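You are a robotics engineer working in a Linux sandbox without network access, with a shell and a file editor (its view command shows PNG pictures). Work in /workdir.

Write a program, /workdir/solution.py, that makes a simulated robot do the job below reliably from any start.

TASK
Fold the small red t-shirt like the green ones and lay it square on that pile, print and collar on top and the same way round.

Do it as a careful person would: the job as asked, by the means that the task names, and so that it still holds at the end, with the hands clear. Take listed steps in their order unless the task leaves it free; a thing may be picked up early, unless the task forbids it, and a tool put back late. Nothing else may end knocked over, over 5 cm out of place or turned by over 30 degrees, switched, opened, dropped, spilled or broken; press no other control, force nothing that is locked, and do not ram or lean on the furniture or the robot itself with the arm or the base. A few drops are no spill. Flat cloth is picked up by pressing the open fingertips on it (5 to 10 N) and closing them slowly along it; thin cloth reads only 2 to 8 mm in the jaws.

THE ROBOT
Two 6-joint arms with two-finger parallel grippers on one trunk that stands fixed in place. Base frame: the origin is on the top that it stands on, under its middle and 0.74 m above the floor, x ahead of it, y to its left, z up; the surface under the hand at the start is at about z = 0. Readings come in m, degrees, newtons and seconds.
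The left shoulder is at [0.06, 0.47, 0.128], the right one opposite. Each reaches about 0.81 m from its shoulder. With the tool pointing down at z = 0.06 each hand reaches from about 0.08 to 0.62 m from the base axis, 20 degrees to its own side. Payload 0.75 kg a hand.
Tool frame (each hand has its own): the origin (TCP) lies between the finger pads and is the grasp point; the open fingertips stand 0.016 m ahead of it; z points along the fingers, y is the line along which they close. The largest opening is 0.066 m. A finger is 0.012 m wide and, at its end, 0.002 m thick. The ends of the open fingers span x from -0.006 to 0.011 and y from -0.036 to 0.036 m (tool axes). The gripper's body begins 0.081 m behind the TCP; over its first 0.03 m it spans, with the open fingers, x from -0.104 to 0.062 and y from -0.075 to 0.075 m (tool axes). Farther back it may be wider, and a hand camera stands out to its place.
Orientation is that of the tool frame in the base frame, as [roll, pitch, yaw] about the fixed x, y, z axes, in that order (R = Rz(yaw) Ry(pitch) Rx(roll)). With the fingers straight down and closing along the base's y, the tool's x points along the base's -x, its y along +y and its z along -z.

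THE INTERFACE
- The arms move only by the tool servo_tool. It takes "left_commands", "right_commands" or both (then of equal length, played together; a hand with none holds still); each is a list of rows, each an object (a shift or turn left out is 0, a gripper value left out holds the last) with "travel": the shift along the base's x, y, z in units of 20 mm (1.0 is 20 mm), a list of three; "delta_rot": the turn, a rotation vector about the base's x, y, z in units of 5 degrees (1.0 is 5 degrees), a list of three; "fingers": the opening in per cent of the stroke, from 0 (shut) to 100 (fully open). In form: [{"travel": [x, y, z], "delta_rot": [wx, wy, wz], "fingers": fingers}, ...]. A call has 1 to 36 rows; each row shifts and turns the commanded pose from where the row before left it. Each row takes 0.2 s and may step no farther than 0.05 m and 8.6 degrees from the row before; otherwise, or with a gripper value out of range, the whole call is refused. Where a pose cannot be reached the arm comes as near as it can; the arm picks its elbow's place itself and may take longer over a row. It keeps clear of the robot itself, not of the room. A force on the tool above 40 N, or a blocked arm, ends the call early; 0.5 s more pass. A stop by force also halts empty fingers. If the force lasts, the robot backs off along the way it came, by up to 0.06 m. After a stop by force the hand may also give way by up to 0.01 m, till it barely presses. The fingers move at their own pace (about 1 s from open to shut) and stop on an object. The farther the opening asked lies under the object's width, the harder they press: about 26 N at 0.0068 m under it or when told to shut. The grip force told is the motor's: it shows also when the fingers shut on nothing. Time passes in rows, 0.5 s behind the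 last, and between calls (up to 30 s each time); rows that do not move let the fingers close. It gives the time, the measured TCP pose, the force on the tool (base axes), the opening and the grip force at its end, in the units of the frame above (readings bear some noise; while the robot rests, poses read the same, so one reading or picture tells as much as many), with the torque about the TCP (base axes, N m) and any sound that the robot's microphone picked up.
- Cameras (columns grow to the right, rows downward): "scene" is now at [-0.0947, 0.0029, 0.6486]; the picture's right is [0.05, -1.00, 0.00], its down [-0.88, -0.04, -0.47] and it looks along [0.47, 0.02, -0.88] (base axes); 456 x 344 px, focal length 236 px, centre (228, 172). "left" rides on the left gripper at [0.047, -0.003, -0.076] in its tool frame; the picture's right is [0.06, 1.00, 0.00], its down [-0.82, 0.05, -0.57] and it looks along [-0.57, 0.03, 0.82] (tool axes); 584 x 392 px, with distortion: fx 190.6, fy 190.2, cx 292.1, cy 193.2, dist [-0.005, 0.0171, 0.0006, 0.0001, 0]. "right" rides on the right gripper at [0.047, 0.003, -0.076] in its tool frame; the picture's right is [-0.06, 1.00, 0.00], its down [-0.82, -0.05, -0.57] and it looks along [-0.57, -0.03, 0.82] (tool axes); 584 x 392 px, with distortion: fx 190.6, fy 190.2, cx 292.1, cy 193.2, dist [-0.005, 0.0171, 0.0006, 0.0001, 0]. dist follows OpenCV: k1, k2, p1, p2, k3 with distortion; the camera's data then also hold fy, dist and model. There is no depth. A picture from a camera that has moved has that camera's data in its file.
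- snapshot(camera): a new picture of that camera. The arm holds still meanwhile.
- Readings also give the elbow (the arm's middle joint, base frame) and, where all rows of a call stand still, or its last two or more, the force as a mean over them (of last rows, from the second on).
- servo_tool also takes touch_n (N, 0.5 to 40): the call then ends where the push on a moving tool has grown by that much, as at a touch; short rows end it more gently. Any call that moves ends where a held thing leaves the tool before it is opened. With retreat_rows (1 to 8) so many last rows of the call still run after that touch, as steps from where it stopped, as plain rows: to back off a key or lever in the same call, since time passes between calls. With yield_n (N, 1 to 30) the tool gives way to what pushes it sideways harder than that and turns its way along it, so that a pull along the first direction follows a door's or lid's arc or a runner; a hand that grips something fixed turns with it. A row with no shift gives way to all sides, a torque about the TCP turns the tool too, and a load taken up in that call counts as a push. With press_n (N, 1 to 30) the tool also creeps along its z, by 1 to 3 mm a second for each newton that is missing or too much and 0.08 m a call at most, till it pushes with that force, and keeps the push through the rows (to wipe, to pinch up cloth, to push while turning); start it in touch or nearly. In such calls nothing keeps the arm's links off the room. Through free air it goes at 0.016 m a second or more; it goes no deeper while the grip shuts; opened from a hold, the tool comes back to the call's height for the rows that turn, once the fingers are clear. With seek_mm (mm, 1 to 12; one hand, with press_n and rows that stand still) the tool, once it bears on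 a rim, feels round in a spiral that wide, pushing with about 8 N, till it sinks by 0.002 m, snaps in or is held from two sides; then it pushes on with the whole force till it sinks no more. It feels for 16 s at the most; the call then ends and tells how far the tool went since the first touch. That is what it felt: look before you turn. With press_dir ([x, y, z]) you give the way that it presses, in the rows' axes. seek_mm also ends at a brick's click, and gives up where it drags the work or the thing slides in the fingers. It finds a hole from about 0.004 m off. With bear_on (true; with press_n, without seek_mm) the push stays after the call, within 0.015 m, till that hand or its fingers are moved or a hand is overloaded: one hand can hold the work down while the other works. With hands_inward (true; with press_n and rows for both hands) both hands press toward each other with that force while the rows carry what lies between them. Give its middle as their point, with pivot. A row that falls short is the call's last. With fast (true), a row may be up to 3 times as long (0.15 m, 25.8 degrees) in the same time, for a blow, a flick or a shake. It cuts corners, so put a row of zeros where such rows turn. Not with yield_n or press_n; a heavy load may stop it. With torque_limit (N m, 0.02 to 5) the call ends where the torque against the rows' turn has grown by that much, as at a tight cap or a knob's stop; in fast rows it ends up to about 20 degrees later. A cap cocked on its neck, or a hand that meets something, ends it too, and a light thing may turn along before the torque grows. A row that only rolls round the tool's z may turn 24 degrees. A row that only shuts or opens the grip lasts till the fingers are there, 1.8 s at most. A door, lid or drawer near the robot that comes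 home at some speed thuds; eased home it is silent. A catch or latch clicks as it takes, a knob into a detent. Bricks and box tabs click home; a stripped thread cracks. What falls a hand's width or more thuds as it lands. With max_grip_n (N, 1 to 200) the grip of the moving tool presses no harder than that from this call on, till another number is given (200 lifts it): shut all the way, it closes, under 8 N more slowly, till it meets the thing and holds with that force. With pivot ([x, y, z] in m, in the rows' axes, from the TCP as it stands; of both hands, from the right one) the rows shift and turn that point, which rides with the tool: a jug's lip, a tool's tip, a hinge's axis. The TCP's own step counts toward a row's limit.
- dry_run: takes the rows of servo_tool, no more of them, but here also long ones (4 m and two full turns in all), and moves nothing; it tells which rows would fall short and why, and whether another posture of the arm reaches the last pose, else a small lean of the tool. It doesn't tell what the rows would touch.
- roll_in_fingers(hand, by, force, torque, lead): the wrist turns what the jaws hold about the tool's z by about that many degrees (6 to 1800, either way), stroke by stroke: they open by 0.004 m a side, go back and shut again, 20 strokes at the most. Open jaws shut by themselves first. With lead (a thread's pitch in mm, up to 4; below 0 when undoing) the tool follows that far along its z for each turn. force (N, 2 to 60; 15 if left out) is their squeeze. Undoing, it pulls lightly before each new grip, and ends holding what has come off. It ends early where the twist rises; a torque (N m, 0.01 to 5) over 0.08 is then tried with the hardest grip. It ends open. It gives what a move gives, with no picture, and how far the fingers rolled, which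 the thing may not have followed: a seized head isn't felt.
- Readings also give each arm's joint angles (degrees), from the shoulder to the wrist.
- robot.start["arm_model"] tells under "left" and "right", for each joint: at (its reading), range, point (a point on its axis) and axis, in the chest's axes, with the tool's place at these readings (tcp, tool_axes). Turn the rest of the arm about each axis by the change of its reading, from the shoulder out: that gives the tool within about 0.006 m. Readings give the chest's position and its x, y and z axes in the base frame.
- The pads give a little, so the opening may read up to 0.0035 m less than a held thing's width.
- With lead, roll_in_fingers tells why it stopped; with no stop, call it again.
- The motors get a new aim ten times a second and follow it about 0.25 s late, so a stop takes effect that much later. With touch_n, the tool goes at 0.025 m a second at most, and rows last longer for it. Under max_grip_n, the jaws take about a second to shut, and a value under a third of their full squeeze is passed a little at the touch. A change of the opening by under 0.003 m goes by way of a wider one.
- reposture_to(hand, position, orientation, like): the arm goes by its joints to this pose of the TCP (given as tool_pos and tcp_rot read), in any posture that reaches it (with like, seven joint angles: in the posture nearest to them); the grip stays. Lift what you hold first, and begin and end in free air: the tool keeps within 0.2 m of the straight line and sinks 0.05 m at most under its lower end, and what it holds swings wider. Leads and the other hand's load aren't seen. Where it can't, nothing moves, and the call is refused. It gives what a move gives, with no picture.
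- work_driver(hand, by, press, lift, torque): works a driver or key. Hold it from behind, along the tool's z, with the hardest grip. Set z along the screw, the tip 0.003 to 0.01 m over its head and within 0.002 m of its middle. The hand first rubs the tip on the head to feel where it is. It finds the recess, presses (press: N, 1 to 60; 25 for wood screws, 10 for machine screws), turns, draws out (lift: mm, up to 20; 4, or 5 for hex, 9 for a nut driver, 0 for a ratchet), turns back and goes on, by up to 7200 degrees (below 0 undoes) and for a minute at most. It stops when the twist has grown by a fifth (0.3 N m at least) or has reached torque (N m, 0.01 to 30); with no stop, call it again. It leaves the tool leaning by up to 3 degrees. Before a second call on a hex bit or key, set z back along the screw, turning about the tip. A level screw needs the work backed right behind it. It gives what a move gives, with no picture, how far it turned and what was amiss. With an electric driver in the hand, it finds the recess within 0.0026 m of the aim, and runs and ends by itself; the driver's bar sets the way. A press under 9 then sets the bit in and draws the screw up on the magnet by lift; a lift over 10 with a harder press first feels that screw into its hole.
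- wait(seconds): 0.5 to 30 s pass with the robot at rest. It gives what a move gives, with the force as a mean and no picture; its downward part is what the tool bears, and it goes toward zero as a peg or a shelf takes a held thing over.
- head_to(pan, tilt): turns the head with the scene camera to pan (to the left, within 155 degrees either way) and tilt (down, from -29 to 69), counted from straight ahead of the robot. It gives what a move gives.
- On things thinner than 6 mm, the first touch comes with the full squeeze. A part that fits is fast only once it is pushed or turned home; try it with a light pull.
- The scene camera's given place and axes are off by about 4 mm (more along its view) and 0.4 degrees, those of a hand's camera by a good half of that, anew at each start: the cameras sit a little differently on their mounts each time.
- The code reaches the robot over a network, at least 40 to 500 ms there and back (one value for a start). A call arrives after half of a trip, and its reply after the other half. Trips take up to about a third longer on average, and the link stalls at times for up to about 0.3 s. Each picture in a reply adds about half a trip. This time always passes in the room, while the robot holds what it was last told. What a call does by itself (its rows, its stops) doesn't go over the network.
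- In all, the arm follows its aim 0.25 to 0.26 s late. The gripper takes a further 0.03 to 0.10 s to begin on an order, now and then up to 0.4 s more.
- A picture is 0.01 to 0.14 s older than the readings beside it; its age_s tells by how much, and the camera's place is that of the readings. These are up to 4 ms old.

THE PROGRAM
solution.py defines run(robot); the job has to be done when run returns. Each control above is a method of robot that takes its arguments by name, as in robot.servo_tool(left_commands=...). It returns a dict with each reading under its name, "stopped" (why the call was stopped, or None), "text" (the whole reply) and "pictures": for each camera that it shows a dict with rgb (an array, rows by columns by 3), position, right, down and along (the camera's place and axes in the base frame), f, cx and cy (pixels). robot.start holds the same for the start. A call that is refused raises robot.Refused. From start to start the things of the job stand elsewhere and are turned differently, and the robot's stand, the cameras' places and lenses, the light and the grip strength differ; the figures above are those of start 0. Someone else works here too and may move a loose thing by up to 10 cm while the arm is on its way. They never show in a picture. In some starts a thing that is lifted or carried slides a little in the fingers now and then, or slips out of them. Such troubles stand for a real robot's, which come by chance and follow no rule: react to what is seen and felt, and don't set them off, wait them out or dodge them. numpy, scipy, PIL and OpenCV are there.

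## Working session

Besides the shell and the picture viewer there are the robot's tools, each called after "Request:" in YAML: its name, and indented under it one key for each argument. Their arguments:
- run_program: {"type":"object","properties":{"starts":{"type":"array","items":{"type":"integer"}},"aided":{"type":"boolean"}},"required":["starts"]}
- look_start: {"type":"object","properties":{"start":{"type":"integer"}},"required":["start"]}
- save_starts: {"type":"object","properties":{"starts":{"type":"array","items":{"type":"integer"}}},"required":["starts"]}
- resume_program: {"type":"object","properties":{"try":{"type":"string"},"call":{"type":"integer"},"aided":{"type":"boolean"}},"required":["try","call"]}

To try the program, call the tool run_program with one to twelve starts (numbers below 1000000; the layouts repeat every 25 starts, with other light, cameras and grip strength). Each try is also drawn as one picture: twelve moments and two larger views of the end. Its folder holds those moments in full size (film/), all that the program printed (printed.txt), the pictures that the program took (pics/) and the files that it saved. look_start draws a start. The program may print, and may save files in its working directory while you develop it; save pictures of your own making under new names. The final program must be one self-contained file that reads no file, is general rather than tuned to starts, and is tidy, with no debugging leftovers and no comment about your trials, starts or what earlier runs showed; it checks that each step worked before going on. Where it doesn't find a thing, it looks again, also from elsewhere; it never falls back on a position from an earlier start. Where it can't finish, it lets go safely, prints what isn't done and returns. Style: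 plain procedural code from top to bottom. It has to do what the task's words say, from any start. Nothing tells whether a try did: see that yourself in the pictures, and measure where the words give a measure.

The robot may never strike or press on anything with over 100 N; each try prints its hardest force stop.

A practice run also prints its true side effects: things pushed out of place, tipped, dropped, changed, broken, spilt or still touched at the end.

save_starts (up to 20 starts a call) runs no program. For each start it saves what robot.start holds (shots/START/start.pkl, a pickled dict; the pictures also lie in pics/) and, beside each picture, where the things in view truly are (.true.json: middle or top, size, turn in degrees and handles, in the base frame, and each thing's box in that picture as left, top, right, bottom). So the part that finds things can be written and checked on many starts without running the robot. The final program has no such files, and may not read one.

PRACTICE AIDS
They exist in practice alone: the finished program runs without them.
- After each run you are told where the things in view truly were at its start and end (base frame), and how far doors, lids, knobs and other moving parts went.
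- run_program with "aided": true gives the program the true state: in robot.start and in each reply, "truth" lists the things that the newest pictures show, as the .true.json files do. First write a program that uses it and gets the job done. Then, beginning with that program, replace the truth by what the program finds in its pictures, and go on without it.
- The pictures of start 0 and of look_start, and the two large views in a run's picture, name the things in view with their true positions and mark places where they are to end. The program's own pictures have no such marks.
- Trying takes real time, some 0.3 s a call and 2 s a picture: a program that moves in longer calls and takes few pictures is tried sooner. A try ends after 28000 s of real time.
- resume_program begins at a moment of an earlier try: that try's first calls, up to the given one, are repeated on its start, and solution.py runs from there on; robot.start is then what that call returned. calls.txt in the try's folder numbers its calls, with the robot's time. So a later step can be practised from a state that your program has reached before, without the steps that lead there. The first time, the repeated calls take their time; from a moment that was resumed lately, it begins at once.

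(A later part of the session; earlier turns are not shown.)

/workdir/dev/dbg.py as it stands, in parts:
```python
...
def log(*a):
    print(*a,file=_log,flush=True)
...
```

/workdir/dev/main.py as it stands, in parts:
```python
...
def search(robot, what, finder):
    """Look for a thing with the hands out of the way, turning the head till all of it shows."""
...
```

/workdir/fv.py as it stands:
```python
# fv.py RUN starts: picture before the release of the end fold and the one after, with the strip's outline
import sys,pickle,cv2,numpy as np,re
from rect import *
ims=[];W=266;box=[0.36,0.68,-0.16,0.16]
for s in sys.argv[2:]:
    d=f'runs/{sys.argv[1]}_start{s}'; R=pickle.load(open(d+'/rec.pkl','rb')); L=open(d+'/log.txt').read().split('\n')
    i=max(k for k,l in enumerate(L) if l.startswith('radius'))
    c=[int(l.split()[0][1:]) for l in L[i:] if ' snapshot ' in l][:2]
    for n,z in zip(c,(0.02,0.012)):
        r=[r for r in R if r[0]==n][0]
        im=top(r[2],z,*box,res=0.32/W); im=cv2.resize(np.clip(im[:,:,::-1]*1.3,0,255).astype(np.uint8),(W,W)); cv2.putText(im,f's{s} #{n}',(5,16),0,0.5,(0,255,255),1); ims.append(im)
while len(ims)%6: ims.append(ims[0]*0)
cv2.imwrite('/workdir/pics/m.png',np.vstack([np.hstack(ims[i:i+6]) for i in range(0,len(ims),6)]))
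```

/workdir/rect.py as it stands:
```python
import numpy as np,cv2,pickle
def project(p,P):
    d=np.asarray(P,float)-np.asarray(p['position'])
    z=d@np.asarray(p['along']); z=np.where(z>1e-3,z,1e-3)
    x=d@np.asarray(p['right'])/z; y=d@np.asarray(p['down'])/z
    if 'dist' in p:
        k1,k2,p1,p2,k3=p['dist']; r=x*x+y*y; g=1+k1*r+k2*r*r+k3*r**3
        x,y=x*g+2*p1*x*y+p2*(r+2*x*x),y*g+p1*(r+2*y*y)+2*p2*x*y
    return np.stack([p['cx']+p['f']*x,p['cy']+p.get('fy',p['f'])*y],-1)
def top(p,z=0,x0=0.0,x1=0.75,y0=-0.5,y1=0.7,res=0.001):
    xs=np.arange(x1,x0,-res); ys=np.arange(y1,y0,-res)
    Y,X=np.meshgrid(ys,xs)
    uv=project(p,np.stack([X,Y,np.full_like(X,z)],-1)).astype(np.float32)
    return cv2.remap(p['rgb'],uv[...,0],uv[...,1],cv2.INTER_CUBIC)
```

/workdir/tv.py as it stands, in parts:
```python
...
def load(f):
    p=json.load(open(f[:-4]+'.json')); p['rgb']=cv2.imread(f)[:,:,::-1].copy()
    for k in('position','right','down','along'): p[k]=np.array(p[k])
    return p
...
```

Request:
run_program:
  starts: [175,176,177,178,179,180,181,182,183,184,185,186]
  aided: true

```text
start 175: the program ran to its end; ended at 242 s after 137 calls; force stops 0; side effects: none; picture: runs/026_start175/film.png
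truly, at the start (base frame, m): small red t-shirt middle [0.392, -0.041, 0.002], its own corners (two of the hem, then the upper outer ends) [[0.232, -0.277, 0.002], [0.117, 0.035, 0.002], [0.412, 0.236, 0.003], [0.587, -0.238, 0.003]], the middle of its top edge [0.582, 0.029, 0.002], 100% lying open; folded green t-shirt middle [0.414, 0.424, 0.031], turned -108.0 degrees; folded green t-shirt middle [0.423, 0.425, 0.01], turned -110.0 degrees; blue work shorts middle [0.325, -0.528, 0.027], its own corners (two of the hem, then the upper outer ends) [[0.363, -0.485, 0.002], [0.236, -0.49, 0.001], [0.295, -0.488, 0.013], [0.325, -0.439, 0.001]], the middle of its top edge [0.184, -0.504, 0.034], 24% lying open
truly, at the end (base frame, m): small red t-shirt middle [0.399, 0.427, 0.053], its own corners (two of the hem, then the upper outer ends) [[0.506, 0.429, 0.052], [0.481, 0.356, 0.05], [0.442, 0.447, 0.054], [0.399, 0.385, 0.047]], the middle of its top edge [0.501, 0.392, 0.05], 28% lying open; folded green t-shirt middle [0.414, 0.424, 0.031], turned -108.0 degrees; folded green t-shirt middle [0.423, 0.425, 0.01], turned -110.0 degrees; blue work shorts middle [0.325, -0.528, 0.027], its own corners (two of the hem, then the upper outer ends) [[0.363, -0.485, 0.002], [0.236, -0.49, 0.001], [0.295, -0.488, 0.013], [0.325, -0.439, 0.001]], the middle of its top edge [0.184, -0.504, 0.034], 24% lying open; brown sample box right back ear middle [0.352, 0.679, 0.002], turned to 0.0 degrees (shut 90.0, open 0.0); brown sample box right lid wing middle [0.449, 0.689, 0.002], turned to 0.0 degrees (shut 90.0, open 0.0); brown sample box right side middle [0.253, 0.679, 0.002], turned to 0.0 degrees (shut 90.0, open 0.0)
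truly, parts that move: brown sample box right back ear turns from 90 (shut) to 0 (open) degrees: 0 at the start, 0 to 0 on the way, 0 at the end; brown sample box right lid wing turns from 90 (shut) to 0 (open) degrees: 0 at the start, 0 to 0 on the way, 0 at the end; brown sample box right side turns from 90 (shut) to 0 (open) degrees: 0 at the start, 0 to 0 on the way, 0 at the end; brown sample box right front ear turns from 90 (shut) to 0 (open) degrees: -0 at the start, -0 to -0 on the way, -0 at the end; brown sample box lid turns from 90 (shut) to 0 (open) degrees: 0 at the start, 0 to 0 on the way, 0 at the end; brown sample box back wall turns from 90 (shut) to 0 (open) degrees: -0 at the start, -0 to -0 on the way, -0 at the end; brown sample box lid flap turns from 90 (shut) to 0 (open) degrees: 0 at the start, 0 to 0 on the way, 0 at the end; brown sample box front wall turns from 90 (shut) to 0 (open) degrees: -0 at the start, -0 to -0 on the way, -0 at the end
The shirt lies folded on the pile.

start 176: the program ran to its end; ended at 195 s after 132 calls; force stops 0; side effects: none; picture: runs/026_start176/film.png
truly, at the start (base frame, m): small red t-shirt middle [0.382, -0.046, 0.002], its own corners (two of the hem, then the upper outer ends) [[0.13, -0.18, 0.002], [0.175, 0.15, 0.002], [0.529, 0.189, 0.003], [0.462, -0.311, 0.003]], the middle of its top edge [0.583, -0.073, 0.002], 100% lying open; folded green t-shirt middle [0.314, 0.426, 0.031], turned -99.0 degrees; folded green t-shirt middle [0.324, 0.423, 0.01], turned -102.0 degrees
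truly, at the end (base frame, m): small red t-shirt middle [0.304, 0.427, 0.053], its own corners (two of the hem, then the upper outer ends) [[0.408, 0.474, 0.052], [0.4, 0.405, 0.051], [0.347, 0.456, 0.047], [0.319, 0.376, 0.056]], the middle of its top edge [0.408, 0.404, 0.054], 28% lying open; folded green t-shirt middle [0.314, 0.426, 0.031], turned -99.0 degrees; folded green t-shirt middle [0.324, 0.423, 0.01], turned -102.0 degrees; blue work shorts middle [0.325, -0.528, 0.027], its own corners (two of the hem, then the upper outer ends) [[0.363, -0.485, 0.002], [0.236, -0.49, 0.001], [0.296, -0.487, 0.013], [0.325, -0.439, 0.001]], the middle of its top edge [0.184, -0.504, 0.034], 24% lying open; brown sample box right back ear middle [0.351, 0.679, 0.002], turned to 0.0 degrees (shut 90.0, open 0.0); brown sample box right lid wing middle [0.448, 0.69, 0.002], turned to 0.0 degrees (shut 90.0, open 0.0); brown sample box right side middle [0.253, 0.679, 0.002], turned to 0.0 degrees (shut 90.0, open 0.0)
truly, parts that move: brown sample box right back ear turns from 90 (shut) to 0 (open) degrees: 0 at the start, 0 to 0 on the way, 0 at the end; brown sample box right lid wing turns from 90 (shut) to 0 (open) degrees: 0 at the start, 0 to 0 on the way, 0 at the end; brown sample box right side turns from 90 (shut) to 0 (open) degrees: 0 at the start, 0 to 0 on the way, 0 at the end; brown sample box right front ear turns from 90 (shut) to 0 (open) degrees: -0 at the start, -0 to -0 on the way, -0 at the end; brown sample box back wall turns from 90 (shut) to 0 (open) degrees: -0 at the start, -0 to -0 on the way, -0 at the end; brown sample box lid turns from 90 (shut) to 0 (open) degrees: 0 at the start, 0 to 0 on the way, 0 at the end; brown sample box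 front wall turns from 90 (shut) to 0 (open) degrees: -0 at the start, -0 to -0 on the way, -0 at the end; brown sample box wall top turns from 90 (shut) to 0 (open) degrees: -0 at the start, -0 to -0 on the way, -0 at the end
The shirt lies folded on the pile.

start 177: the program ran to its end; ended at 192 s after 132 calls; force stops 0; side effects: none; picture: runs/026_start177/film.png
truly, at the start (base frame, m): small red t-shirt middle [0.38, -0.025, 0.002], its own corners (two of the hem, then the upper outer ends) [[0.152, -0.197, 0.002], [0.145, 0.136, 0.002], [0.489, 0.23, 0.003], [0.501, -0.274, 0.003]], the middle of its top edge [0.583, -0.02, 0.002], 100% lying open; folded green t-shirt middle [0.302, 0.406, 0.031], turned -87.0 degrees; folded green t-shirt middle [0.314, 0.412, 0.01], turned -89.0 degrees
truly, at the end (base frame, m): small red t-shirt middle [0.293, 0.407, 0.053], its own corners (two of the hem, then the upper outer ends) [[0.386, 0.449, 0.05], [0.385, 0.398, 0.052], [0.321, 0.446, 0.046], [0.322, 0.372, 0.056]], the middle of its top edge [0.404, 0.411, 0.043], 28% lying open; folded green t-shirt middle [0.302, 0.406, 0.031], turned -87.0 degrees; folded green t-shirt middle [0.314, 0.412, 0.01], turned -89.0 degrees; blue work shorts middle [0.325, -0.528, 0.027], its own corners (two of the hem, then the upper outer ends) [[0.363, -0.485, 0.002], [0.236, -0.49, 0.001], [0.296, -0.487, 0.013], [0.325, -0.439, 0.001]], the middle of its top edge [0.184, -0.504, 0.034], 24% lying open; brown sample box right back ear middle [0.351, 0.679, 0.002], turned to 0.0 degrees (shut 90.0, open 0.0); brown sample box right lid wing middle [0.448, 0.69, 0.002], turned to 0.0 degrees (shut 90.0, open 0.0); brown sample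 box right side middle [0.253, 0.679, 0.002], turned to 0.0 degrees (shut 90.0, open 0.0)
truly, parts that move: brown sample box right back ear turns from 90 (shut) to 0 (open) degrees: 0 at the start, 0 to 0 on the way, 0 at the end; brown sample box right lid wing turns from 90 (shut) to 0 (open) degrees: 0 at the start, 0 to 0 on the way, 0 at the end; brown sample box right side turns from 90 (shut) to 0 (open) degrees: 0 at the start, 0 to 0 on the way, 0 at the end; brown sample box right front ear turns from 90 (shut) to 0 (open) degrees: -0 at the start, -0 to -0 on the way, -0 at the end; brown sample box back wall turns from 90 (shut) to 0 (open) degrees: -0 at the start, -0 to -0 on the way, -0 at the end; brown sample box lid turns from 90 (shut) to 0 (open) degrees: 0 at the start, 0 to 0 on the way, 0 at the end; brown sample box front wall turns from 90 (shut) to 0 (open) degrees: -0 at the start, -0 to -0 on the way, -0 at the end; brown sample box wall top turns from 90 (shut) to 0 (open) degrees: -0 at the start, -0 to -0 on the way, -0 at the end
The shirt lies folded on the pile.

start 178: the program ran to its end; ended at 262 s after 161 calls; force stops 0; side effects: none; picture: runs/026_start178/film.png
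truly, at the start (base frame, m): small red t-shirt middle [0.416, 0.153, 0.002], its own corners (two of the hem, then the upper outer ends) [[0.175, 0.001, 0.002], [0.195, 0.333, 0.002], [0.546, 0.398, 0.003], [0.515, -0.106, 0.003]], the middle of its top edge [0.618, 0.141, 0.002], 100% lying open; folded green t-shirt middle [0.289, 0.603, 0.031], turned -78.0 degrees; folded green t-shirt middle [0.3, 0.616, 0.01], turned -80.0 degrees; blue work shorts middle [0.325, -0.328, 0.027], its own corners (two of the hem, then the upper outer ends) [[0.363, -0.285, 0.002], [0.236, -0.29, 0.001], [0.296, -0.287, 0.013], [0.325, -0.239, 0.001]], the middle of its top edge [0.184, -0.304, 0.034], 24% lying open
truly, at the end (base frame, m): small red t-shirt middle [0.273, 0.599, 0.053], its own corners (two of the hem, then the upper outer ends) [[0.358, 0.647, 0.052], [0.365, 0.569, 0.053], [0.29, 0.631, 0.054], [0.281, 0.563, 0.049]], the middle of its top edge [0.384, 0.618, 0.043], 29% lying open; blue work shorts middle [0.325, -0.328, 0.027], its own corners (two of the hem, then the upper outer ends) [[0.363, -0.285, 0.002], [0.236, -0.29, 0.001], [0.295, -0.287, 0.013], [0.325, -0.239, 0.001]], the middle of its top edge [0.184, -0.304, 0.034], 24% lying open; folded green t-shirt middle [0.289, 0.604, 0.031], turned -78.0 degrees; folded green t-shirt middle [0.3, 0.616, 0.01], turned -80.0 degrees
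truly, parts that move: brown sample box right lid wing turns from 90 (shut) to 0 (open) degrees: 0 at the start, 0 to 0 on the way, 0 at the end; brown sample box right back ear turns from 90 (shut) to 0 (open) degrees: 0 at the start, 0 to 0 on the way, 0 at the end; brown sample box right side turns from 90 (shut) to 0 (open) degrees: 0 at the start, 0 to 0 on the way, 0 at the end; brown sample box right front ear turns from 90 (shut) to 0 (open) degrees: -0 at the start, -0 to -0 on the way, -0 at the end; brown sample box back wall turns from 90 (shut) to 0 (open) degrees: -0 at the start, -0 to -0 on the way, -0 at the end; brown sample box front wall turns from 90 (shut) to 0 (open) degrees: -0 at the start, -0 to -0 on the way, -0 at the end; brown sample box lid turns from 90 (shut) to 0 (open) degrees: 0 at the start, 0 to 0 on the way, 0 at the end; brown sample box inner wall turns from 90 (shut) to 0 (open) degrees: -0 at the start, -0 to -0 on the way, -0 at the end
The shirt lies folded on the pile.

start 179: the program ran to its end; ended at 207 s after 138 calls; force stops 0; side effects: none; picture: runs/026_start179/film.png
truly, at the start (base frame, m): small red t-shirt middle [0.422, 0.155, 0.002], its own corners (two of the hem, then the upper outer ends) [[0.214, -0.041, 0.002], [0.171, 0.29, 0.002], [0.503, 0.42, 0.003], [0.568, -0.08, 0.003]], the middle of its top edge [0.623, 0.181, 0.002], 100% lying open; blue work shorts middle [0.325, -0.328, 0.027], its own corners (two of the hem, then the upper outer ends) [[0.363, -0.285, 0.002], [0.236, -0.29, 0.001], [0.295, -0.288, 0.013], [0.325, -0.239, 0.001]], the middle of its top edge [0.184, -0.304, 0.034], 24% lying open; folded green t-shirt middle [0.261, 0.639, 0.031],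 turned -102.0 degrees; folded green t-shirt middle [0.27, 0.637, 0.01], turned -104.0 degrees
truly, at the end (base frame, m): small red t-shirt middle [0.252, 0.641, 0.054], its own corners (two of the hem, then the upper outer ends) [[0.353, 0.648, 0.057], [0.337, 0.582, 0.05], [0.303, 0.658, 0.057], [0.206, 0.639, 0.054]], the middle of its top edge [0.361, 0.632, 0.051], 27% lying open; blue work shorts middle [0.325, -0.328, 0.027], its own corners (two of the hem, then the upper outer ends) [[0.363, -0.285, 0.002], [0.236, -0.29, 0.001], [0.295, -0.288, 0.013], [0.325, -0.239, 0.001]], the middle of its top edge [0.184, -0.304, 0.034], 24% lying open; folded green t-shirt middle [0.26, 0.639, 0.031], turned -102.0 degrees; folded green t-shirt middle [0.27, 0.637, 0.01], turned -104.0 degrees
truly, parts that move: brown sample box right back ear turns from 90 (shut) to 0 (open) degrees: 0 at the start, 0 to 0 on the way, 0 at the end; brown sample box right side turns from 90 (shut) to 0 (open) degrees: 0 at the start, 0 to 0 on the way, 0 at the end; brown sample box right lid wing turns from 90 (shut) to 0 (open) degrees: 0 at the start, 0 to 0 on the way, 0 at the end; brown sample box right front ear turns from 90 (shut) to 0 (open) degrees: -0 at the start, -0 to -0 on the way, -0 at the end; brown sample box back wall turns from 90 (shut) to 0 (open) degrees: -0 at the start, -0 to -0 on the way, -0 at the end; brown sample box lid turns from 90 (shut) to 0 (open) degrees: 0 at the start, 0 to 0 on the way, 0 at the end; brown sample box inner wall turns from 90 (shut) to 0 (open) degrees: -0 at the start, -0 to -0 on the way, -0 at the end; brown sample box front wall turns from 90 (shut) to 0 (open) degrees: -0 at the start, -0 to -0 on the way, -0 at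 the end
The shirt lies folded on the pile.

start 180: the program ran to its end; ended at 274 s after 171 calls; force stops 0; side effects: none; picture: runs/026_start180/film.png
truly, at the start (base frame, m): small red t-shirt middle [0.412, 0.048, 0.002], its own corners (two of the hem, then the upper outer ends) [[0.149, -0.062, 0.002], [0.224, 0.262, 0.002], [0.58, 0.268, 0.003], [0.467, -0.224, 0.003]], the middle of its top edge [0.61, 0.002, 0.002], 100% lying open; folded green t-shirt middle [0.295, 0.535, 0.031], turned -79.0 degrees; folded green t-shirt middle [0.306, 0.547, 0.01], turned -82.0 degrees; blue work shorts middle [0.325, -0.428, 0.027], its own corners (two of the hem, then the upper outer ends) [[0.363, -0.385, 0.002], [0.236, -0.39, 0.001], [0.296, -0.387, 0.013], [0.325, -0.339, 0.001]], the middle of its top edge [0.184, -0.404, 0.034], 24% lying open
truly, at the end (base frame, m): small red t-shirt middle [0.281, 0.531, 0.054], its own corners (two of the hem, then the upper outer ends) [[0.35, 0.541, 0.05], [0.365, 0.508, 0.05], [0.315, 0.593, 0.059], [0.254, 0.516, 0.046]], the middle of its top edge [0.392, 0.552, 0.043], 27% lying open; blue work shorts middle [0.325, -0.428, 0.027], its own corners (two of the hem, then the upper outer ends) [[0.363, -0.385, 0.002], [0.236, -0.39, 0.001], [0.296, -0.387, 0.013], [0.325, -0.339, 0.001]], the middle of its top edge [0.184, -0.404, 0.034], 24% lying open; folded green t-shirt middle [0.296, 0.535, 0.031], turned -79.0 degrees; folded green t-shirt middle [0.306, 0.547, 0.01], turned -82.0 degrees
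truly, parts that move: brown sample box right lid wing turns from 90 (shut) to 0 (open) degrees: 0 at the start, 0 to 0 on the way, 0 at the end; brown sample box right back ear turns from 90 (shut) to 0 (open) degrees: 0 at the start, 0 to 0 on the way, 0 at the end; brown sample box right side turns from 90 (shut) to 0 (open) degrees: 0 at the start, 0 to 0 on the way, 0 at the end; brown sample box right front ear turns from 90 (shut) to 0 (open) degrees: -0 at the start, -0 to -0 on the way, -0 at the end; brown sample box lid turns from 90 (shut) to 0 (open) degrees: 0 at the start, 0 to 0 on the way, 0 at the end; brown sample box back wall turns from 90 (shut) to 0 (open) degrees: -0 at the start, -0 to -0 on the way, -0 at the end; brown sample box front wall turns from 90 (shut) to 0 (open) degrees: -0 at the start, -0 to -0 on the way, -0 at the end; brown sample box inner wall turns from 90 (shut) to 0 (open) degrees: -0 at the start, -0 to -0 on the way, -0 at the end
The shirt lies folded on the pile.

start 181: the program ran to its end; ended at 206 s after 135 calls; force stops 0; side effects: none; picture: runs/026_start181/film.png
truly, at the start (base frame, m): small red t-shirt middle [0.414, -0.04, 0.002], its own corners (two of the hem, then the upper outer ends) [[0.219, -0.248, 0.002], [0.155, 0.079, 0.002], [0.478, 0.23, 0.003], [0.575, -0.265, 0.003]], the middle of its top edge [0.613, -0.001, 0.002], 100% lying open; folded green t-shirt middle [0.316, 0.422, 0.031], turned -94.0 degrees; folded green t-shirt middle [0.326, 0.421, 0.01], turned -97.0 degrees
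truly, at the end (base frame, m): small red t-shirt middle [0.298, 0.417, 0.054], its own corners (two of the hem, then the upper outer ends) [[0.399, 0.425, 0.052], [0.391, 0.379, 0.051], [0.342, 0.449, 0.066], [0.273, 0.421, 0.046]], the middle of its top edge [0.402, 0.407, 0.049], 26% lying open; folded green t-shirt middle [0.316, 0.422, 0.031], turned -94.0 degrees; folded green t-shirt middle [0.326, 0.421, 0.01], turned -97.0 degrees; blue work shorts middle [0.325, -0.528, 0.027], its own corners (two of the hem, then the upper outer ends) [[0.363, -0.485, 0.002], [0.236, -0.49, 0.001], [0.296, -0.487, 0.013], [0.325, -0.439, 0.001]], the middle of its top edge [0.184, -0.504, 0.034], 24% lying open; brown sample box right back ear middle [0.351, 0.679, 0.002], turned to 0.0 degrees (shut 90.0, open 0.0); brown sample box right lid wing middle [0.448, 0.69, 0.002], turned to 0.0 degrees (shut 90.0, open 0.0); brown sample box right side middle [0.253, 0.679, 0.002], turned to 0.0 degrees (shut 90.0, open 0.0)
truly, parts that move: brown sample box right back ear turns from 90 (shut) to 0 (open) degrees: 0 at the start, 0 to 0 on the way, 0 at the end; brown sample box right lid wing turns from 90 (shut) to 0 (open) degrees: 0 at the start, 0 to 0 on the way, 0 at the end; brown sample box right side turns from 90 (shut) to 0 (open) degrees: 0 at the start, 0 to 0 on the way, 0 at the end; brown sample box right front ear turns from 90 (shut) to 0 (open) degrees: -0 at the start, -0 to -0 on the way, -0 at the end; brown sample box back wall turns from 90 (shut) to 0 (open) degrees: -0 at the start, -0 to -0 on the way, -0 at the end; brown sample box lid turns from 90 (shut) to 0 (open) degrees: 0 at the start, 0 to 0 on the way, 0 at the end; brown sample box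 front wall turns from 90 (shut) to 0 (open) degrees: -0 at the start, -0 to -0 on the way, -0 at the end; brown sample box inner wall turns from 90 (shut) to 0 (open) degrees: -0 at the start, -0 to -0 on the way, -0 at the end
The shirt lies folded on the pile.

start 182: the program ran to its end; ended at 222 s after 135 calls; force stops 0; side effects: none; picture: runs/026_start182/film.png
truly, at the start (base frame, m): small red t-shirt middle [0.439, 0.158, 0.002], its own corners (two of the hem, then the upper outer ends) [[0.227, -0.033, 0.002], [0.191, 0.298, 0.002], [0.526, 0.421, 0.003], [0.58, -0.081, 0.003]], the middle of its top edge [0.641, 0.18, 0.002], 100% lying open; blue work shorts middle [0.325, -0.328, 0.027], its own corners (two of the hem, then the upper outer ends) [[0.363, -0.285, 0.002], [0.236, -0.29, 0.001], [0.295, -0.288, 0.013], [0.325, -0.239, 0.001]], the middle of its top edge [0.184, -0.304, 0.034], 24% lying open; folded green t-shirt middle [0.294, 0.633, 0.031], turned -87.0 degrees; folded green t-shirt middle [0.306, 0.639, 0.01], turned -89.0 degrees
truly, at the end (base frame, m): small red t-shirt middle [0.275, 0.625, 0.054], its own corners (two of the hem, then the upper outer ends) [[0.372, 0.647, 0.049], [0.366, 0.593, 0.05], [0.304, 0.661, 0.055], [0.256, 0.588, 0.049]], the middle of its top edge [0.385, 0.641, 0.047], 27% lying open; blue work shorts middle [0.325, -0.328, 0.027], its own corners (two of the hem, then the upper outer ends) [[0.363, -0.285, 0.002], [0.236, -0.29, 0.001], [0.295, -0.288, 0.013], [0.325, -0.239, 0.001]], the middle of its top edge [0.184, -0.304, 0.034], 24% lying open; folded green t-shirt middle [0.293, 0.634, 0.031], turned -87.0 degrees; folded green t-shirt middle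 [0.306, 0.639, 0.01], turned -89.0 degrees
truly, parts that move: brown sample box right lid wing turns from 90 (shut) to 0 (open) degrees: 0 at the start, 0 to 0 on the way, 0 at the end; brown sample box right back ear turns from 90 (shut) to 0 (open) degrees: 0 at the start, 0 to 0 on the way, 0 at the end; brown sample box right side turns from 90 (shut) to 0 (open) degrees: 0 at the start, 0 to 0 on the way, 0 at the end; brown sample box right front ear turns from 90 (shut) to 0 (open) degrees: -0 at the start, -0 to -0 on the way, -0 at the end; brown sample box back wall turns from 90 (shut) to 0 (open) degrees: -0 at the start, -0 to -0 on the way, -0 at the end; brown sample box lid turns from 90 (shut) to 0 (open) degrees: 0 at the start, 0 to 0 on the way, 0 at the end; brown sample box front wall turns from 90 (shut) to 0 (open) degrees: -0 at the start, -0 to -0 on the way, -0 at the end; brown sample box inner wall turns from 90 (shut) to 0 (open) degrees: -0 at the start, -0 to -0 on the way, -0 at the end
The shirt lies folded on the pile.

start 183: the program ran to its end; ended at 187 s after 134 calls; force stops 0; side effects: none; picture: runs/026_start183/film.png
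truly, at the start (base frame, m): small red t-shirt middle [0.417, 0.003, 0.002], its own corners (two of the hem, then the upper outer ends) [[0.239, -0.221, 0.002], [0.149, 0.1, 0.002], [0.459, 0.277, 0.003], [0.596, -0.209, 0.003]], the middle of its top edge [0.612, 0.058, 0.002], 100% lying open; folded green t-shirt middle [0.298, 0.4, 0.031], turned -120.0 degrees; folded green t-shirt middle [0.307, 0.403, 0.01], turned -122.0 degrees; blue work shorts middle [0.325, -0.528, 0.027], its own corners (two of the hem, then the upper outer ends) [[0.363, -0.485, 0.002], [0.236, -0.49, 0.001], [0.295, -0.488, 0.013], [0.325, -0.439, 0.001]], the middle of its top edge [0.184, -0.504, 0.034], 24% lying open
truly, at the end (base frame, m): small red t-shirt middle [0.292, 0.407, 0.053], its own corners (two of the hem, then the upper outer ends) [[0.394, 0.41, 0.05], [0.36, 0.324, 0.053], [0.287, 0.439, 0.046], [0.306, 0.345, 0.056]], the middle of its top edge [0.382, 0.341, 0.046], 29% lying open; folded green t-shirt middle [0.298, 0.4, 0.031], turned -120.0 degrees; blue work shorts middle [0.325, -0.528, 0.027], its own corners (two of the hem, then the upper outer ends) [[0.363, -0.485, 0.002], [0.236, -0.49, 0.001], [0.295, -0.488, 0.013], [0.325, -0.439, 0.001]], the middle of its top edge [0.184, -0.504, 0.034], 24% lying open; folded green t-shirt middle [0.307, 0.403, 0.01], turned -122.0 degrees; brown sample box right back ear middle [0.352, 0.679, 0.002], turned to 0.0 degrees (shut 90.0, open 0.0); brown sample box right lid wing middle [0.449, 0.689, 0.002], turned to 0.0 degrees (shut 90.0, open 0.0); brown sample box right side middle [0.253, 0.679, 0.002], turned to 0.0 degrees (shut 90.0, open 0.0)
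truly, parts that move: brown sample box right back ear turns from 90 (shut) to 0 (open) degrees: 0 at the start, 0 to 0 on the way, 0 at the end; brown sample box right lid wing turns from 90 (shut) to 0 (open) degrees: 0 at the start, 0 to 0 on the way, 0 at the end; brown sample box right side turns from 90 (shut) to 0 (open) degrees: 0 at the start, 0 to 0 on the way, 0 at the end; brown sample box right front ear turns from 90 (shut) to 0 (open) degrees: -0 at the start, -0 to -0 on the way, -0 at the end; brown sample box back wall turns from 90 (shut) to 0 (open) degrees: -0 at the start, -0 to -0 on the way, -0 at the end; brown sample box front wall turns from 90 (shut) to 0 (open) degrees: -0 at the start, -0 to -0 on the way, -0 at the end; brown sample box lid turns from 90 (shut) to 0 (open) degrees: 0 at the start, 0 to 0 on the way, 0 at the end; brown sample box inner wall turns from 90 (shut) to 0 (open) degrees: -0 at the start, -0 to -0 on the way, -0 at the end
The shirt lies folded on the pile.

start 184: the program ran to its end; ended at 236 s after 133 calls; force stops 0; side effects: none; picture: runs/026_start184/film.png
truly, at the start (base frame, m): small red t-shirt middle [0.341, -0.077, 0.002], its own corners (two of the hem, then the upper outer ends) [[0.103, -0.235, 0.002], [0.116, 0.098, 0.002], [0.464, 0.17, 0.002], [0.446, -0.334, 0.003]], the middle of its top edge [0.544, -0.085, 0.002], 100% lying open; folded green t-shirt middle [0.304, 0.318, 0.031], turned -92.0 degrees; folded green t-shirt middle [0.314, 0.319, 0.01], turned -94.0 degrees
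truly, at the end (base frame, m): small red t-shirt middle [0.304, 0.329, 0.052], its own corners (two of the hem, then the upper outer ends) [[0.371, 0.392, 0.048], [0.403, 0.312, 0.051], [0.31, 0.361, 0.047], [0.341, 0.285, 0.054]], the middle of its top edge [0.416, 0.33, 0.043], 29% lying open; folded green t-shirt middle [0.304, 0.318, 0.031], turned -91.0 degrees; folded green t-shirt middle [0.314, 0.319, 0.01], turned -94.0 degrees; blue work shorts middle [0.325, -0.578, 0.027], its own corners (two of the hem, then the upper outer ends) [[0.363, -0.535, 0.002], [0.236, -0.54, 0.001], [0.296, -0.537, 0.013], [0.325, -0.489, 0.001]], the middle of its top edge [0.184, -0.554, 0.034], 24% lying open; brown sample box right back ear middle [0.351, 0.629, 0.002], turned to 0.0 degrees (shut 90.0, open 0.0); brown sample box right lid wing middle [0.448, 0.64, 0.002], turned to 0.0 degrees (shut 90.0, open 0.0); brown sample box right side middle [0.253, 0.629, 0.002], turned to 0.0 degrees (shut 90.0, open 0.0); brown sample box right front ear middle [0.153, 0.629, 0.002], turned to -0.0 degrees (shut 90.0, open 0.0)
truly, parts that move: brown sample box right back ear turns from 90 (shut) to 0 (open) degrees: 0 at the start, 0 to 0 on the way, 0 at the end; brown sample box right lid wing turns from 90 (shut) to 0 (open) degrees: 0 at the start, 0 to 0 on the way, 0 at the end; brown sample box right side turns from 90 (shut) to 0 (open) degrees: 0 at the start, 0 to 0 on the way, 0 at the end; brown sample box right front ear turns from 90 (shut) to 0 (open) degrees: -0 at the start, -0 to -0 on the way, -0 at the end; brown sample box back wall turns from 90 (shut) to 0 (open) degrees: -0 at the start, -0 to -0 on the way, -0 at the end; brown sample box front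 wall turns from 90 (shut) to 0 (open) degrees: -0 at the start, -0 to -0 on the way, -0 at the end; brown sample box lid turns from 90 (shut) to 0 (open) degrees: 0 at the start, 0 to 0 on the way, 0 at the end; brown sample box wall top turns from 90 (shut) to 0 (open) degrees: -0 at the start, -0 to -0 on the way, -0 at the end
The shirt lies folded on the pile.

start 185: the program ran to its end; ended at 241 s after 174 calls; force stops 0; side effects: none; picture: runs/026_start185/film.png
truly, at the start (base frame, m): small red t-shirt middle [0.341, -0.033, 0.002], its own corners (two of the hem, then the upper outer ends) [[0.148, -0.243, 0.002], [0.08, 0.083, 0.002], [0.402, 0.238, 0.003], [0.505, -0.256, 0.003]], the middle of its top edge [0.539, 0.009, 0.002], 100% lying open; folded green t-shirt middle [0.371, 0.443, 0.031], turned -82.0 degrees; folded green t-shirt middle [0.383, 0.453, 0.01], turned -85.0 degrees; blue work shorts middle [0.325, -0.528, 0.027], its own corners (two of the hem, then the upper outer ends) [[0.363, -0.485, 0.002], [0.236, -0.49, 0.001], [0.295, -0.488, 0.013], [0.325, -0.439, 0.001]], the middle of its top edge [0.184, -0.504, 0.034], 24% lying open
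truly, at the end (base frame, m): small red t-shirt middle [0.355, 0.439, 0.054], its own corners (two of the hem, then the upper outer ends) [[0.437, 0.478, 0.051], [0.436, 0.397, 0.051], [0.368, 0.435, 0.046], [0.396, 0.425, 0.061]], the middle of its top edge [0.464, 0.458, 0.043], 30% lying open; folded green t-shirt middle [0.371, 0.443, 0.031], turned -82.0 degrees; folded green t-shirt middle [0.383, 0.453, 0.01], turned -85.0 degrees; blue work shorts middle [0.325, -0.528, 0.027], its own corners (two of the hem, then the upper outer ends) [[0.363, -0.485, 0.002], [0.236, -0.49, 0.001], [0.295, -0.488, 0.013], [0.325, -0.439, 0.001]], the middle of its top edge [0.184, -0.504, 0.034], 24% lying open; brown sample box right back ear middle [0.352, 0.679, 0.002], turned to 0.0 degrees (shut 90.0, open 0.0); brown sample box right lid wing middle [0.449, 0.689, 0.002], turned to 0.0 degrees (shut 90.0, open 0.0); brown sample box right side middle [0.253, 0.679, 0.002], turned to 0.0 degrees (shut 90.0, open 0.0)
truly, parts that move: brown sample box right back ear turns from 90 (shut) to 0 (open) degrees: 0 at the start, 0 to 0 on the way, 0 at the end; brown sample box right lid wing turns from 90 (shut) to 0 (open) degrees: 0 at the start, 0 to 0 on the way, 0 at the end; brown sample box right side turns from 90 (shut) to 0 (open) degrees: 0 at the start, 0 to 0 on the way, 0 at the end; brown sample box lid flap turns from 90 (shut) to 0 (open) degrees: 0 at the start, 0 to 0 on the way, 0 at the end; brown sample box lid turns from 90 (shut) to 0 (open) degrees: 0 at the start, 0 to 0 on the way, 0 at the end; brown sample box right front ear turns from 90 (shut) to 0 (open) degrees: -0 at the start, -0 to -0 on the way, -0 at the end; brown sample box back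 wall turns from 90 (shut) to 0 (open) degrees: -0 at the start, -0 to -0 on the way, -0 at the end; brown sample box front wall turns from 90 (shut) to 0 (open) degrees: -0 at the start, -0 to -0 on the way, -0 at the end
The shirt lies folded on the pile.

start 186: the program ran to its end; ended at 260 s after 136 calls; force stops 0; side effects: none; picture: runs/026_start186/film.png
truly, at the start (base frame, m): small red t-shirt middle [0.437, -0.019, 0.002], its own corners (two of the hem, then the upper outer ends) [[0.181, -0.145, 0.002], [0.236, 0.183, 0.002], [0.591, 0.211, 0.003], [0.509, -0.287, 0.003]], the middle of its top edge [0.637, -0.052, 0.002], 100% lying open; folded green t-shirt middle [0.376, 0.417, 0.031], turned -118.0 degrees; folded green t-shirt middle [0.385, 0.42, 0.01], turned -121.0 degrees; blue work shorts middle [0.325, -0.528, 0.027], its own corners (two of the hem, then the upper outer ends) [[0.363, -0.485, 0.002], [0.236, -0.49, 0.001], [0.296, -0.487, 0.013], [0.325, -0.439, 0.001]], the middle of its top edge [0.184, -0.504, 0.034], 24% lying open
truly, at the end (base frame, m): small red t-shirt middle [0.373, 0.422, 0.053], its own corners (two of the hem, then the upper outer ends) [[0.48, 0.417, 0.054], [0.438, 0.344, 0.051], [0.361, 0.414, 0.046], [0.386, 0.377, 0.059]], the middle of its top edge [0.468, 0.367, 0.043], 29% lying open; folded green t-shirt middle [0.375, 0.42, 0.031], turned -118.0 degrees; folded green t-shirt middle [0.385, 0.421, 0.01], turned -121.0 degrees; blue work shorts middle [0.325, -0.528, 0.027], its own corners (two of the hem, then the upper outer ends) [[0.363, -0.485, 0.002], [0.236, -0.49, 0.001], [0.296, -0.487, 0.013], [0.325, -0.439, 0.001]], the middle of its top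 edge [0.184, -0.504, 0.034], 24% lying open; brown sample box right back ear middle [0.351, 0.679, 0.002], turned to 0.0 degrees (shut 90.0, open 0.0); brown sample box right lid wing middle [0.448, 0.69, 0.002], turned to 0.0 degrees (shut 90.0, open 0.0); brown sample box right side middle [0.253, 0.679, 0.002], turned to 0.0 degrees (shut 90.0, open 0.0)
truly, parts that move: brown sample box right back ear turns from 90 (shut) to 0 (open) degrees: 0 at the start, 0 to 0 on the way, 0 at the end; brown sample box right lid wing turns from 90 (shut) to 0 (open) degrees: 0 at the start, 0 to 0 on the way, 0 at the end; brown sample box right side turns from 90 (shut) to 0 (open) degrees: 0 at the start, 0 to 0 on the way, 0 at the end; brown sample box right front ear turns from 90 (shut) to 0 (open) degrees: -0 at the start, -0 to -0 on the way, -0 at the end; brown sample box back wall turns from 90 (shut) to 0 (open) degrees: -0 at the start, -0 to -0 on the way, -0 at the end; brown sample box lid turns from 90 (shut) to 0 (open) degrees: 0 at the start, 0 to 0 on the way, 0 at the end; brown sample box lid flap turns from 90 (shut) to 0 (open) degrees: 0 at the start, 0 to 0 on the way, 0 at the end; brown sample box front wall turns from 90 (shut) to 0 (open) degrees: -0 at the start, -0 to -0 on the way, -0 at the end
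The shirt lies folded on the pile.
```

```bash
cd /workdir; python3 ev.py 026; python3 - <<'E'
import re
for s in range(175,187):
    L=open(f'runs/026_start{s}/log.txt').read().split('\n')
    i=max(k for k,l in enumerate(L) if l.startswith('change'))
    print(s,[re.sub(' +',' ',l.split('[')[1]) for l in L if l.startswith('change')][-2:],re.findall(r'lag (\[.*?\])',L[i+1]),[l.split()[-1] for l in L[:i] if l.startswith('hand_error')][-4:-2])
    print('      ',' | '.join(l for l in L if l.startswith(('mid','gap','off'))))
E
python3 fv.py 026 175 176 177 178 179 180 181 182 183 184 185 186
```

```text
s175 #90  ang  -4.5 L 189 W 188/194 skew   0 neck 200, -5 hem 187,  3 top 41 z 13
s175 #132 ang -20.7 L 198 W 180/189 skew  -8 neck 203,  4 hem 196, -2 top 81 z 53 | dang -2.7 near   5   4 left  -2  -7 right   7  -7 neck -22, -4
s176 #85  ang   8.7 L 189 W 182/215 skew  -4 neck 205,-16 hem 189, 43 top 39 z 12
s176 #127 ang  -6.4 L 193 W 176/205 skew   4 neck 203,-12 hem 195, 35 top 75 z 53 | dang  2.6 near   6  10 left -11  12 right   2  -4 neck -18, -7
s177 #87  ang   1.3 L 194 W 171/190 skew  -4 neck 201,  1 hem 183, 13 top 48 z 12
s177 #127 ang   2.9 L 195 W 175/194 skew   1 neck 202, -2 hem 184, 13 top 80 z 53 | dang -0.1 near  15  14 left  -5   4 right   9  -1 neck -12, -0
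s178 #97  ang  -2.4 L 206 W 186/165 skew  -7 neck 213,  1 hem 182,  2 top 36 z 13
s178 #156 ang  10.8 L 209 W 179/170 skew   5 neck 212, -1 hem 188, -6 top 72 z 53 | dang -1.2 near   3  -6 left  -5 -14 right   5   5 neck -19, -6
s179 #89  ang   4.5 L 191 W 186/193 skew   6 neck 206, -3 hem 183, -9 top 37 z 13
s179 #133 ang  -8.5 L 197 W 180/186 skew   3 neck 204,  8 hem 191,-19 top 82 z 54 | dang  3.5 near   8  15 left -11   4 right  -2   7 neck -14, 14
s180 #91  ang  -2.0 L 214 W 173/164 skew -12 neck 214,  4 hem 180, -3 top 37 z 14
s180 #166 ang   9.2 L 218 W 169/144 skew   2 neck 212,  6 hem 174,-22 top 72 z 54 | dang -1.8 near   3  -4 left -11 -30 right  10  15 neck -17, -2
s181 #89  ang  -0.6 L 193 W 175/183 skew  -9 neck 202,  4 hem 190, -1 top 40 z 13
s181 #130 ang  -7.9 L 194 W 170/182 skew  -7 neck 198,  7 hem 192, -6 top 82 z 54 | dang -3.9 near   5   1 left -12 -19 right   7 -11 neck -28, -9
s182 #88  ang  -3.6 L 198 W 174/175 skew  -8 neck 202, 11 hem 183,-14 top 42 z 14
s182 #130 ang   4.2 L 199 W 171/174 skew  -3 neck 203, 11 hem 185,-20 top 77 z 54 | dang  1.2 near   1   7 left -22 -17 right  -4  -1 neck -22,  2
s183 #87  ang  -1.1 L 204 W 177/175 skew  -7 neck 206, -7 hem 180, 22 top 54 z 13
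s183 #129 ang -30.9 L 199 W 184/177 skew -12 neck 200, -6 hem 182, 20 top 88 z 53 | dang -0.9 near  13  22 left  -2  -9 right   3   3 neck -12, -9
s184 #88  ang  -2.6 L 206 W 186/178 skew -13 neck 210, -6 hem 182, 27 top 33 z 12
s184 #128 ang   4.4 L 208 W 180/184 skew  -8 neck 211, -5 hem 184, 24 top 71 z 52 | dang  5.4 near   3  28 left  -6  15 right   4  22 neck  -3, 14
s185 #95  ang   3.0 L 201 W 187/178 skew   5 neck 207, -7 hem 176,  6 top 39 z 13
s185 #169 ang   5.5 L 183 W 179/222 skew  -1 neck 205, 11 hem 176,-18 top 82 z 54 | dang -2.5 near   7  -0 left  -6   7 right   5 -24 neck -20,  2
s186 #89  ang   8.2 L 189 W 188/192 skew   3 neck 202,-14 hem 183, 15 top 36 z 13
s186 #131 ang -29.5 L 192 W 183/193 skew  -1 neck 205,  0 hem 191,  7 top 82 z 53 | dang -1.5 near  18  15 left  -1  -1 right   5  -5 neck  -8, -3
   GREEN MOVED [-0.001  0.003  0.   ] 0.0
175 [' 5.6 8.4 -0. ] ', '0. 0. 0.] '] ['[-8  1 -8]', '[-4 -2 -6]'] ['1.0', '1.0']
       mid 0.157 -0.025 4.5 | mid 0.113 -0.014 14.8 | mid 0.076 -0.012 11.9 | gap 0.031 -0.007 1.2 | gap 0.011 -0.004 -1.2 | off [ 0.003 -0.001  0.01 ] 0.004
176 ['0. 0. 0.] ', '-12.1 -0.3 6. ] '] ['[-2 -1 -8]', '[-5  3 -8]'] ['1.0', '1.0']
       mid 0.147 -0.021 1.8 | mid 0.111 -0.009 22.2 | mid 0.068 -0.001 9.9 | gap 0.019 0.004 1.1 | gap 0.005 0.0 -2.6 | off [-0.001 -0.001 -0.001] 0.001
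177 ['-0.1 -0.1 3.5] ', '-4.4 6.9 2.1] '] ['[-5 -3 -5]', '[-6  3 -9]'] ['1.0', '1.0']
       mid 0.156 -0.035 -34.4 | mid 0.101 -0.034 -20.7 | mid 0.068 -0.019 -9.3 | gap 0.03 -0.0 0.6 | gap 0.015 0.001 -1.9 | off [-0.001 -0.002 -0.024] 0.004
178 ['0. 0. 0.] ', '0. 0. 0.] '] ['[-6 -4 -5]', '[ -8   2 -10]'] ['1.0', '1.0']
       mid 0.156 -0.039 24.9 | mid 0.087 -0.046 -6.8 | mid 0.07 -0.022 21.0 | gap 0.03 -0.019 9.9 | gap 0.012 -0.019 7.8 | off [0.01  0.018 0.096] 0.023 | off [0.003 0.008 0.082] 0.014
179 ['-13. -10.4 2.1] ', '-3.7 13.8 3.6] '] ['[-12  -8  -6]', '[-7  7 -6]'] ['1.0', '1.0']
       mid 0.172 -0.028 28.1 | mid 0.12 -0.025 31.5 | mid 0.087 -0.015 19.6 | gap 0.045 -0.009 1.8 | gap 0.021 -0.004 -3.8 | off [-0.002 -0.    -0.035] 0.005
180 ['0. 0. 0.] ', '0. 0. 0.] '] ['[-6 -6 -1]', '[-3  5 -3]'] ['1.0', '1.0']
       mid 0.136 -0.046 -4.2 | mid 0.082 -0.032 10.0 | mid 0.063 -0.02 18.8 | gap 0.021 -0.019 10.5 | gap 0.007 -0.021 5.3 | off [0.011 0.018 0.107] 0.025 | off [0.    0.014 0.109] 0.022 | off [-0.003  0.008  0.07 ] 0.014
181 [' 2.9 -0.5 0.8] ', '0. 0. 0.] '] ['[-6 -4 -4]', '[-5  0 -6]'] ['1.0', '1.0']
       mid 0.149 -0.032 -0.0 | mid 0.111 -0.017 18.3 | mid 0.076 -0.015 14.9 | gap 0.034 -0.01 6.6 | gap 0.014 -0.01 2.5 | off [0.007 0.007 0.068] 0.013
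182 ['0. 0. 0.] ', '-2.7 -2.1 2.6] '] ['[-7 -2 -7]', '[-3  3 -7]'] ['1.0', '1.0']
       mid 0.15 -0.04 -33.0 | mid 0.097 -0.036 -23.4 | mid 0.075 -0.008 13.5 | gap 0.029 -0.004 6.3 | gap 0.013 -0.005 -1.6 | off [ 0.004  0.004 -0.019] 0.006
183 ['0. 0. 0.] ', '0. 0. 0.] '] ['[-8 -2 -8]', '[-7  3 -5]'] ['1.0', '0.99']
       mid 0.166 -0.009 13.1 | mid 0.116 -0.01 23.1 | mid 0.079 -0.005 14.7 | gap 0.035 0.001 0.2 | gap 0.017 0.002 -1.8 | off [-0.002  0.002 -0.02 ] 0.004
184 ['-8. -0.9 3.3] ', '12.8 4.8 4.6] '] ['[-9 -2 -9]', '[-5  0 -8]'] ['1.0', '1.0']
       mid 0.151 -0.03 -21.3 | mid 0.097 -0.021 -17.1 | mid 0.064 0.0 -4.9 | gap 0.027 0.012 -5.3 | gap 0.014 0.012 -4.1 | off [-0.008 -0.008 -0.084] 0.015
185 [' 7.5 -6.7 6.1] ', '0. 0. 0.] '] ['[-5 -1 -8]', '[-7  4 -7]'] ['1.0', '1.0']
       mid 0.14 -0.058 -14.4 | mid 0.084 -0.054 -8.7 | mid 0.062 -0.042 -6.5 | gap 0.028 -0.023 8.7 | gap 0.014 -0.022 6.2 | off [0.008 0.019 0.156] 0.031 | off [0.003 0.013 0.117] 0.022 | off [0.002 0.008 0.046] 0.011
186 ['0. 0. 0.] ', '0. 0. 0.] '] ['[-4  1 -8]', '[-3  3 -4]'] ['1.0', '1.0']
       mid 0.172 -0.02 19.9 | mid 0.122 -0.013 21.8 | mid 0.084 -0.007 13.4 | gap 0.035 -0.004 0.7 | gap 0.014 -0.001 -2.7 | off [-0.003 -0.005  0.041] 0.009
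```

View /workdir/pics/m.png

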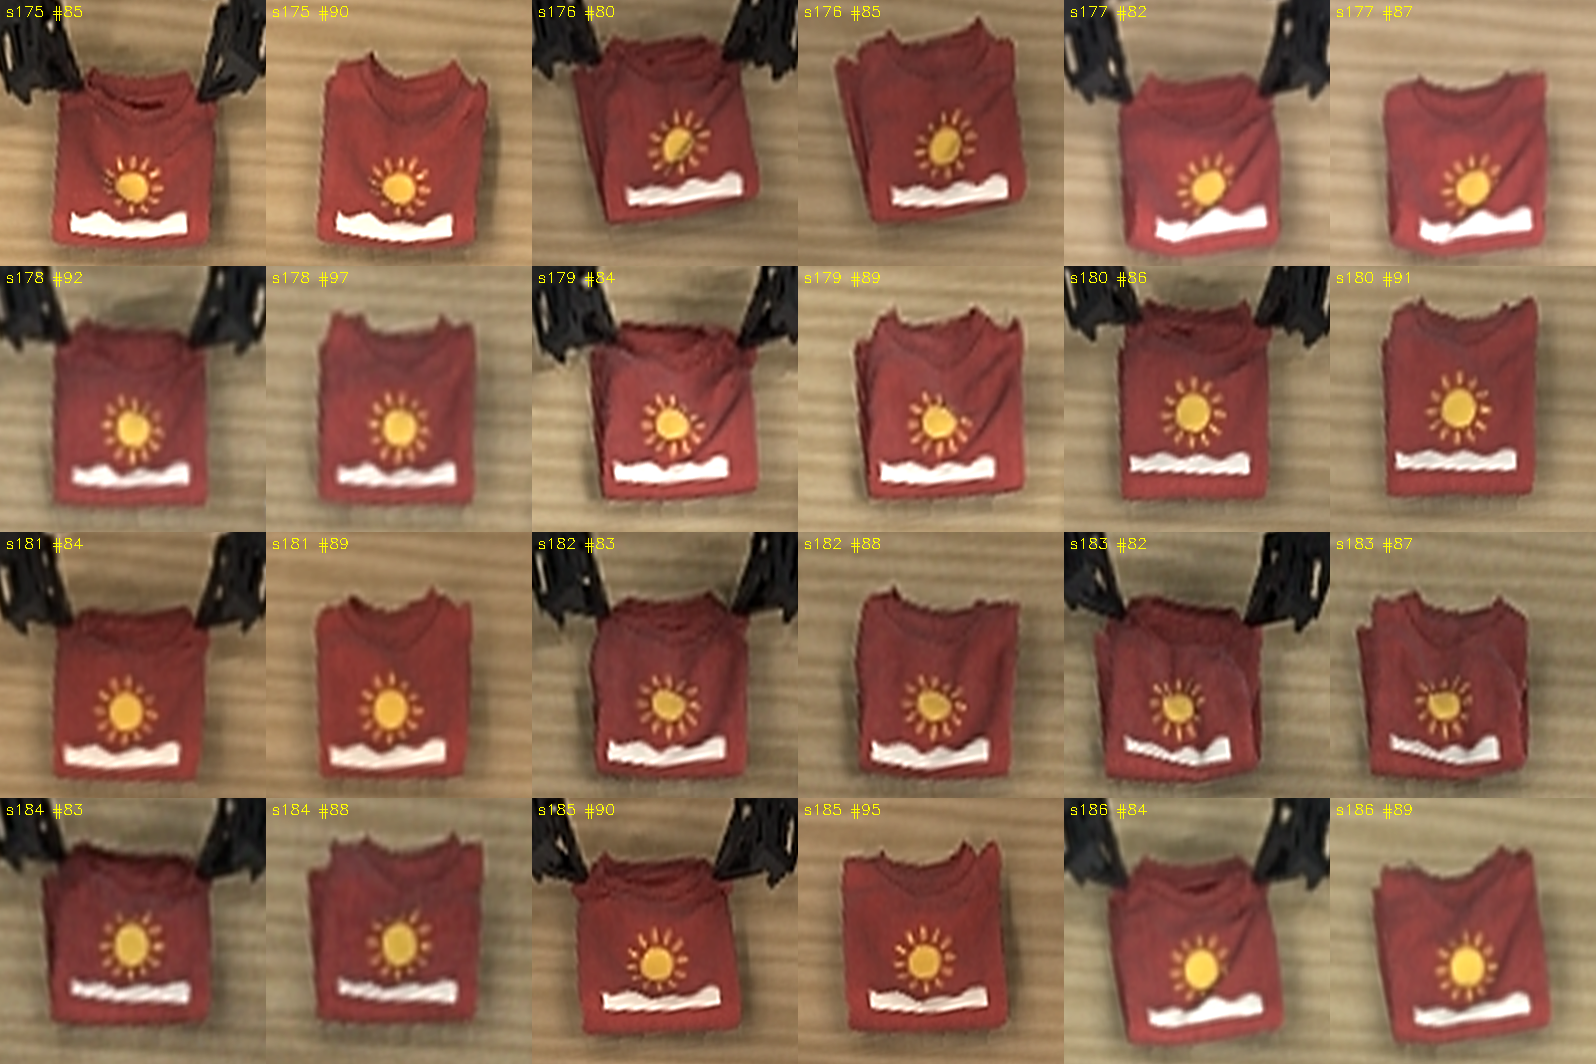

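```bash
cd /workdir; python3 - <<'E'
import re,pickle,cv2,numpy as np
ims=[]
for s in (176,178,179,183):
    L=open(f'runs/026_start{s}/log.txt').read().split('\n')
    i=max(k for k,l in enumerate(L) if l.startswith('change'))
    X=[l for l in L[:i] if l.startswith('hand_error') or re.search('snapshot.*(left|right)',l)]
    c=[int(l.split()[0][1:]) for l in X if l[0]=='#'][-4:-2]
    print(s,X[-8:])
    R={r[0]:r for r in pickle.load(open(f'runs/026_start{s}/rec.pkl','rb'))}
    for n in c: ims.append(cv2.resize(R[n][2]['rgb'][:,:,::-1],(400,268)))
cv2.imwrite('pics/m.png',np.vstack([np.hstack(ims[:4]),np.hstack(ims[4:])]))
E
```

```text
176 ['hand_error left [  6.1   0.2 -13.2] [-0.1 -4.5 -0.1] 1.0', '#65 snapshot t=None real=650 left', '#66 snapshot t=None real=651 right', 'hand_error right [-0.7 -3.1  0.3] [-0.2 -0.1  1.6] 1.0', '#73 snapshot t=None real=663 left', 'hand_error left [ 9.3 -7.  -5.7] [-1.5 -4.1 -0.6] 0.98', '#74 snapshot t=None real=664 right', 'hand_error right [11.  -2.8 -1. ] [-0.4 -1.3  1. ] 1.0']
178 ['#52 snapshot t=None real=421 right', 'hand_error right [-1.8 12.  -8. ] [ 3.1 -1.7 -2.2] 1.0', '#76 snapshot t=None real=665 left', '#77 snapshot t=None real=666 right', '#84 snapshot t=None real=679 left', 'hand_error left [-0.   3.3 -1.9] [0.2 0.4 0.5] 1.0', '#85 snapshot t=None real=680 right', 'hand_error right [-0.8  5.2 -4.8] [ 0.9  0.3 -1. ] 1.0']
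179 ['#68 snapshot t=None real=637 left', 'hand_error left [-5.2  1.1 -1.1] [0.4 0.3 0.6] 1.0', '#69 snapshot t=None real=638 right', 'hand_error right [-3.7  1.4  1.8] [0.2 0.4 2.3] 1.0', '#76 snapshot t=None real=651 left', 'hand_error left [ 7.4 11.3  3.2] [ 1.1 -1.5  2.6] 1.0', '#77 snapshot t=None real=652 right', 'hand_error right [ -0.2 -11.3  -3.7] [-1.3 -0.1  0.3] 1.0']
183 ['#43 snapshot t=None real=388 left', 'hand_error left [ 4.2  9.7 -3. ] [-1.4  0.8  2. ] 0.99', '#66 snapshot t=None real=636 left', '#67 snapshot t=None real=636 right', '#74 snapshot t=None real=648 left', 'hand_error left [ 4.8 12.5  0.2] [ 1.3 -0.8  2.3] 1.0', '#75 snapshot t=None real=649 right', 'hand_error right [14.4  6.6 -2.2] [ 0.7 -1.7 -0.3] 1.0']
```

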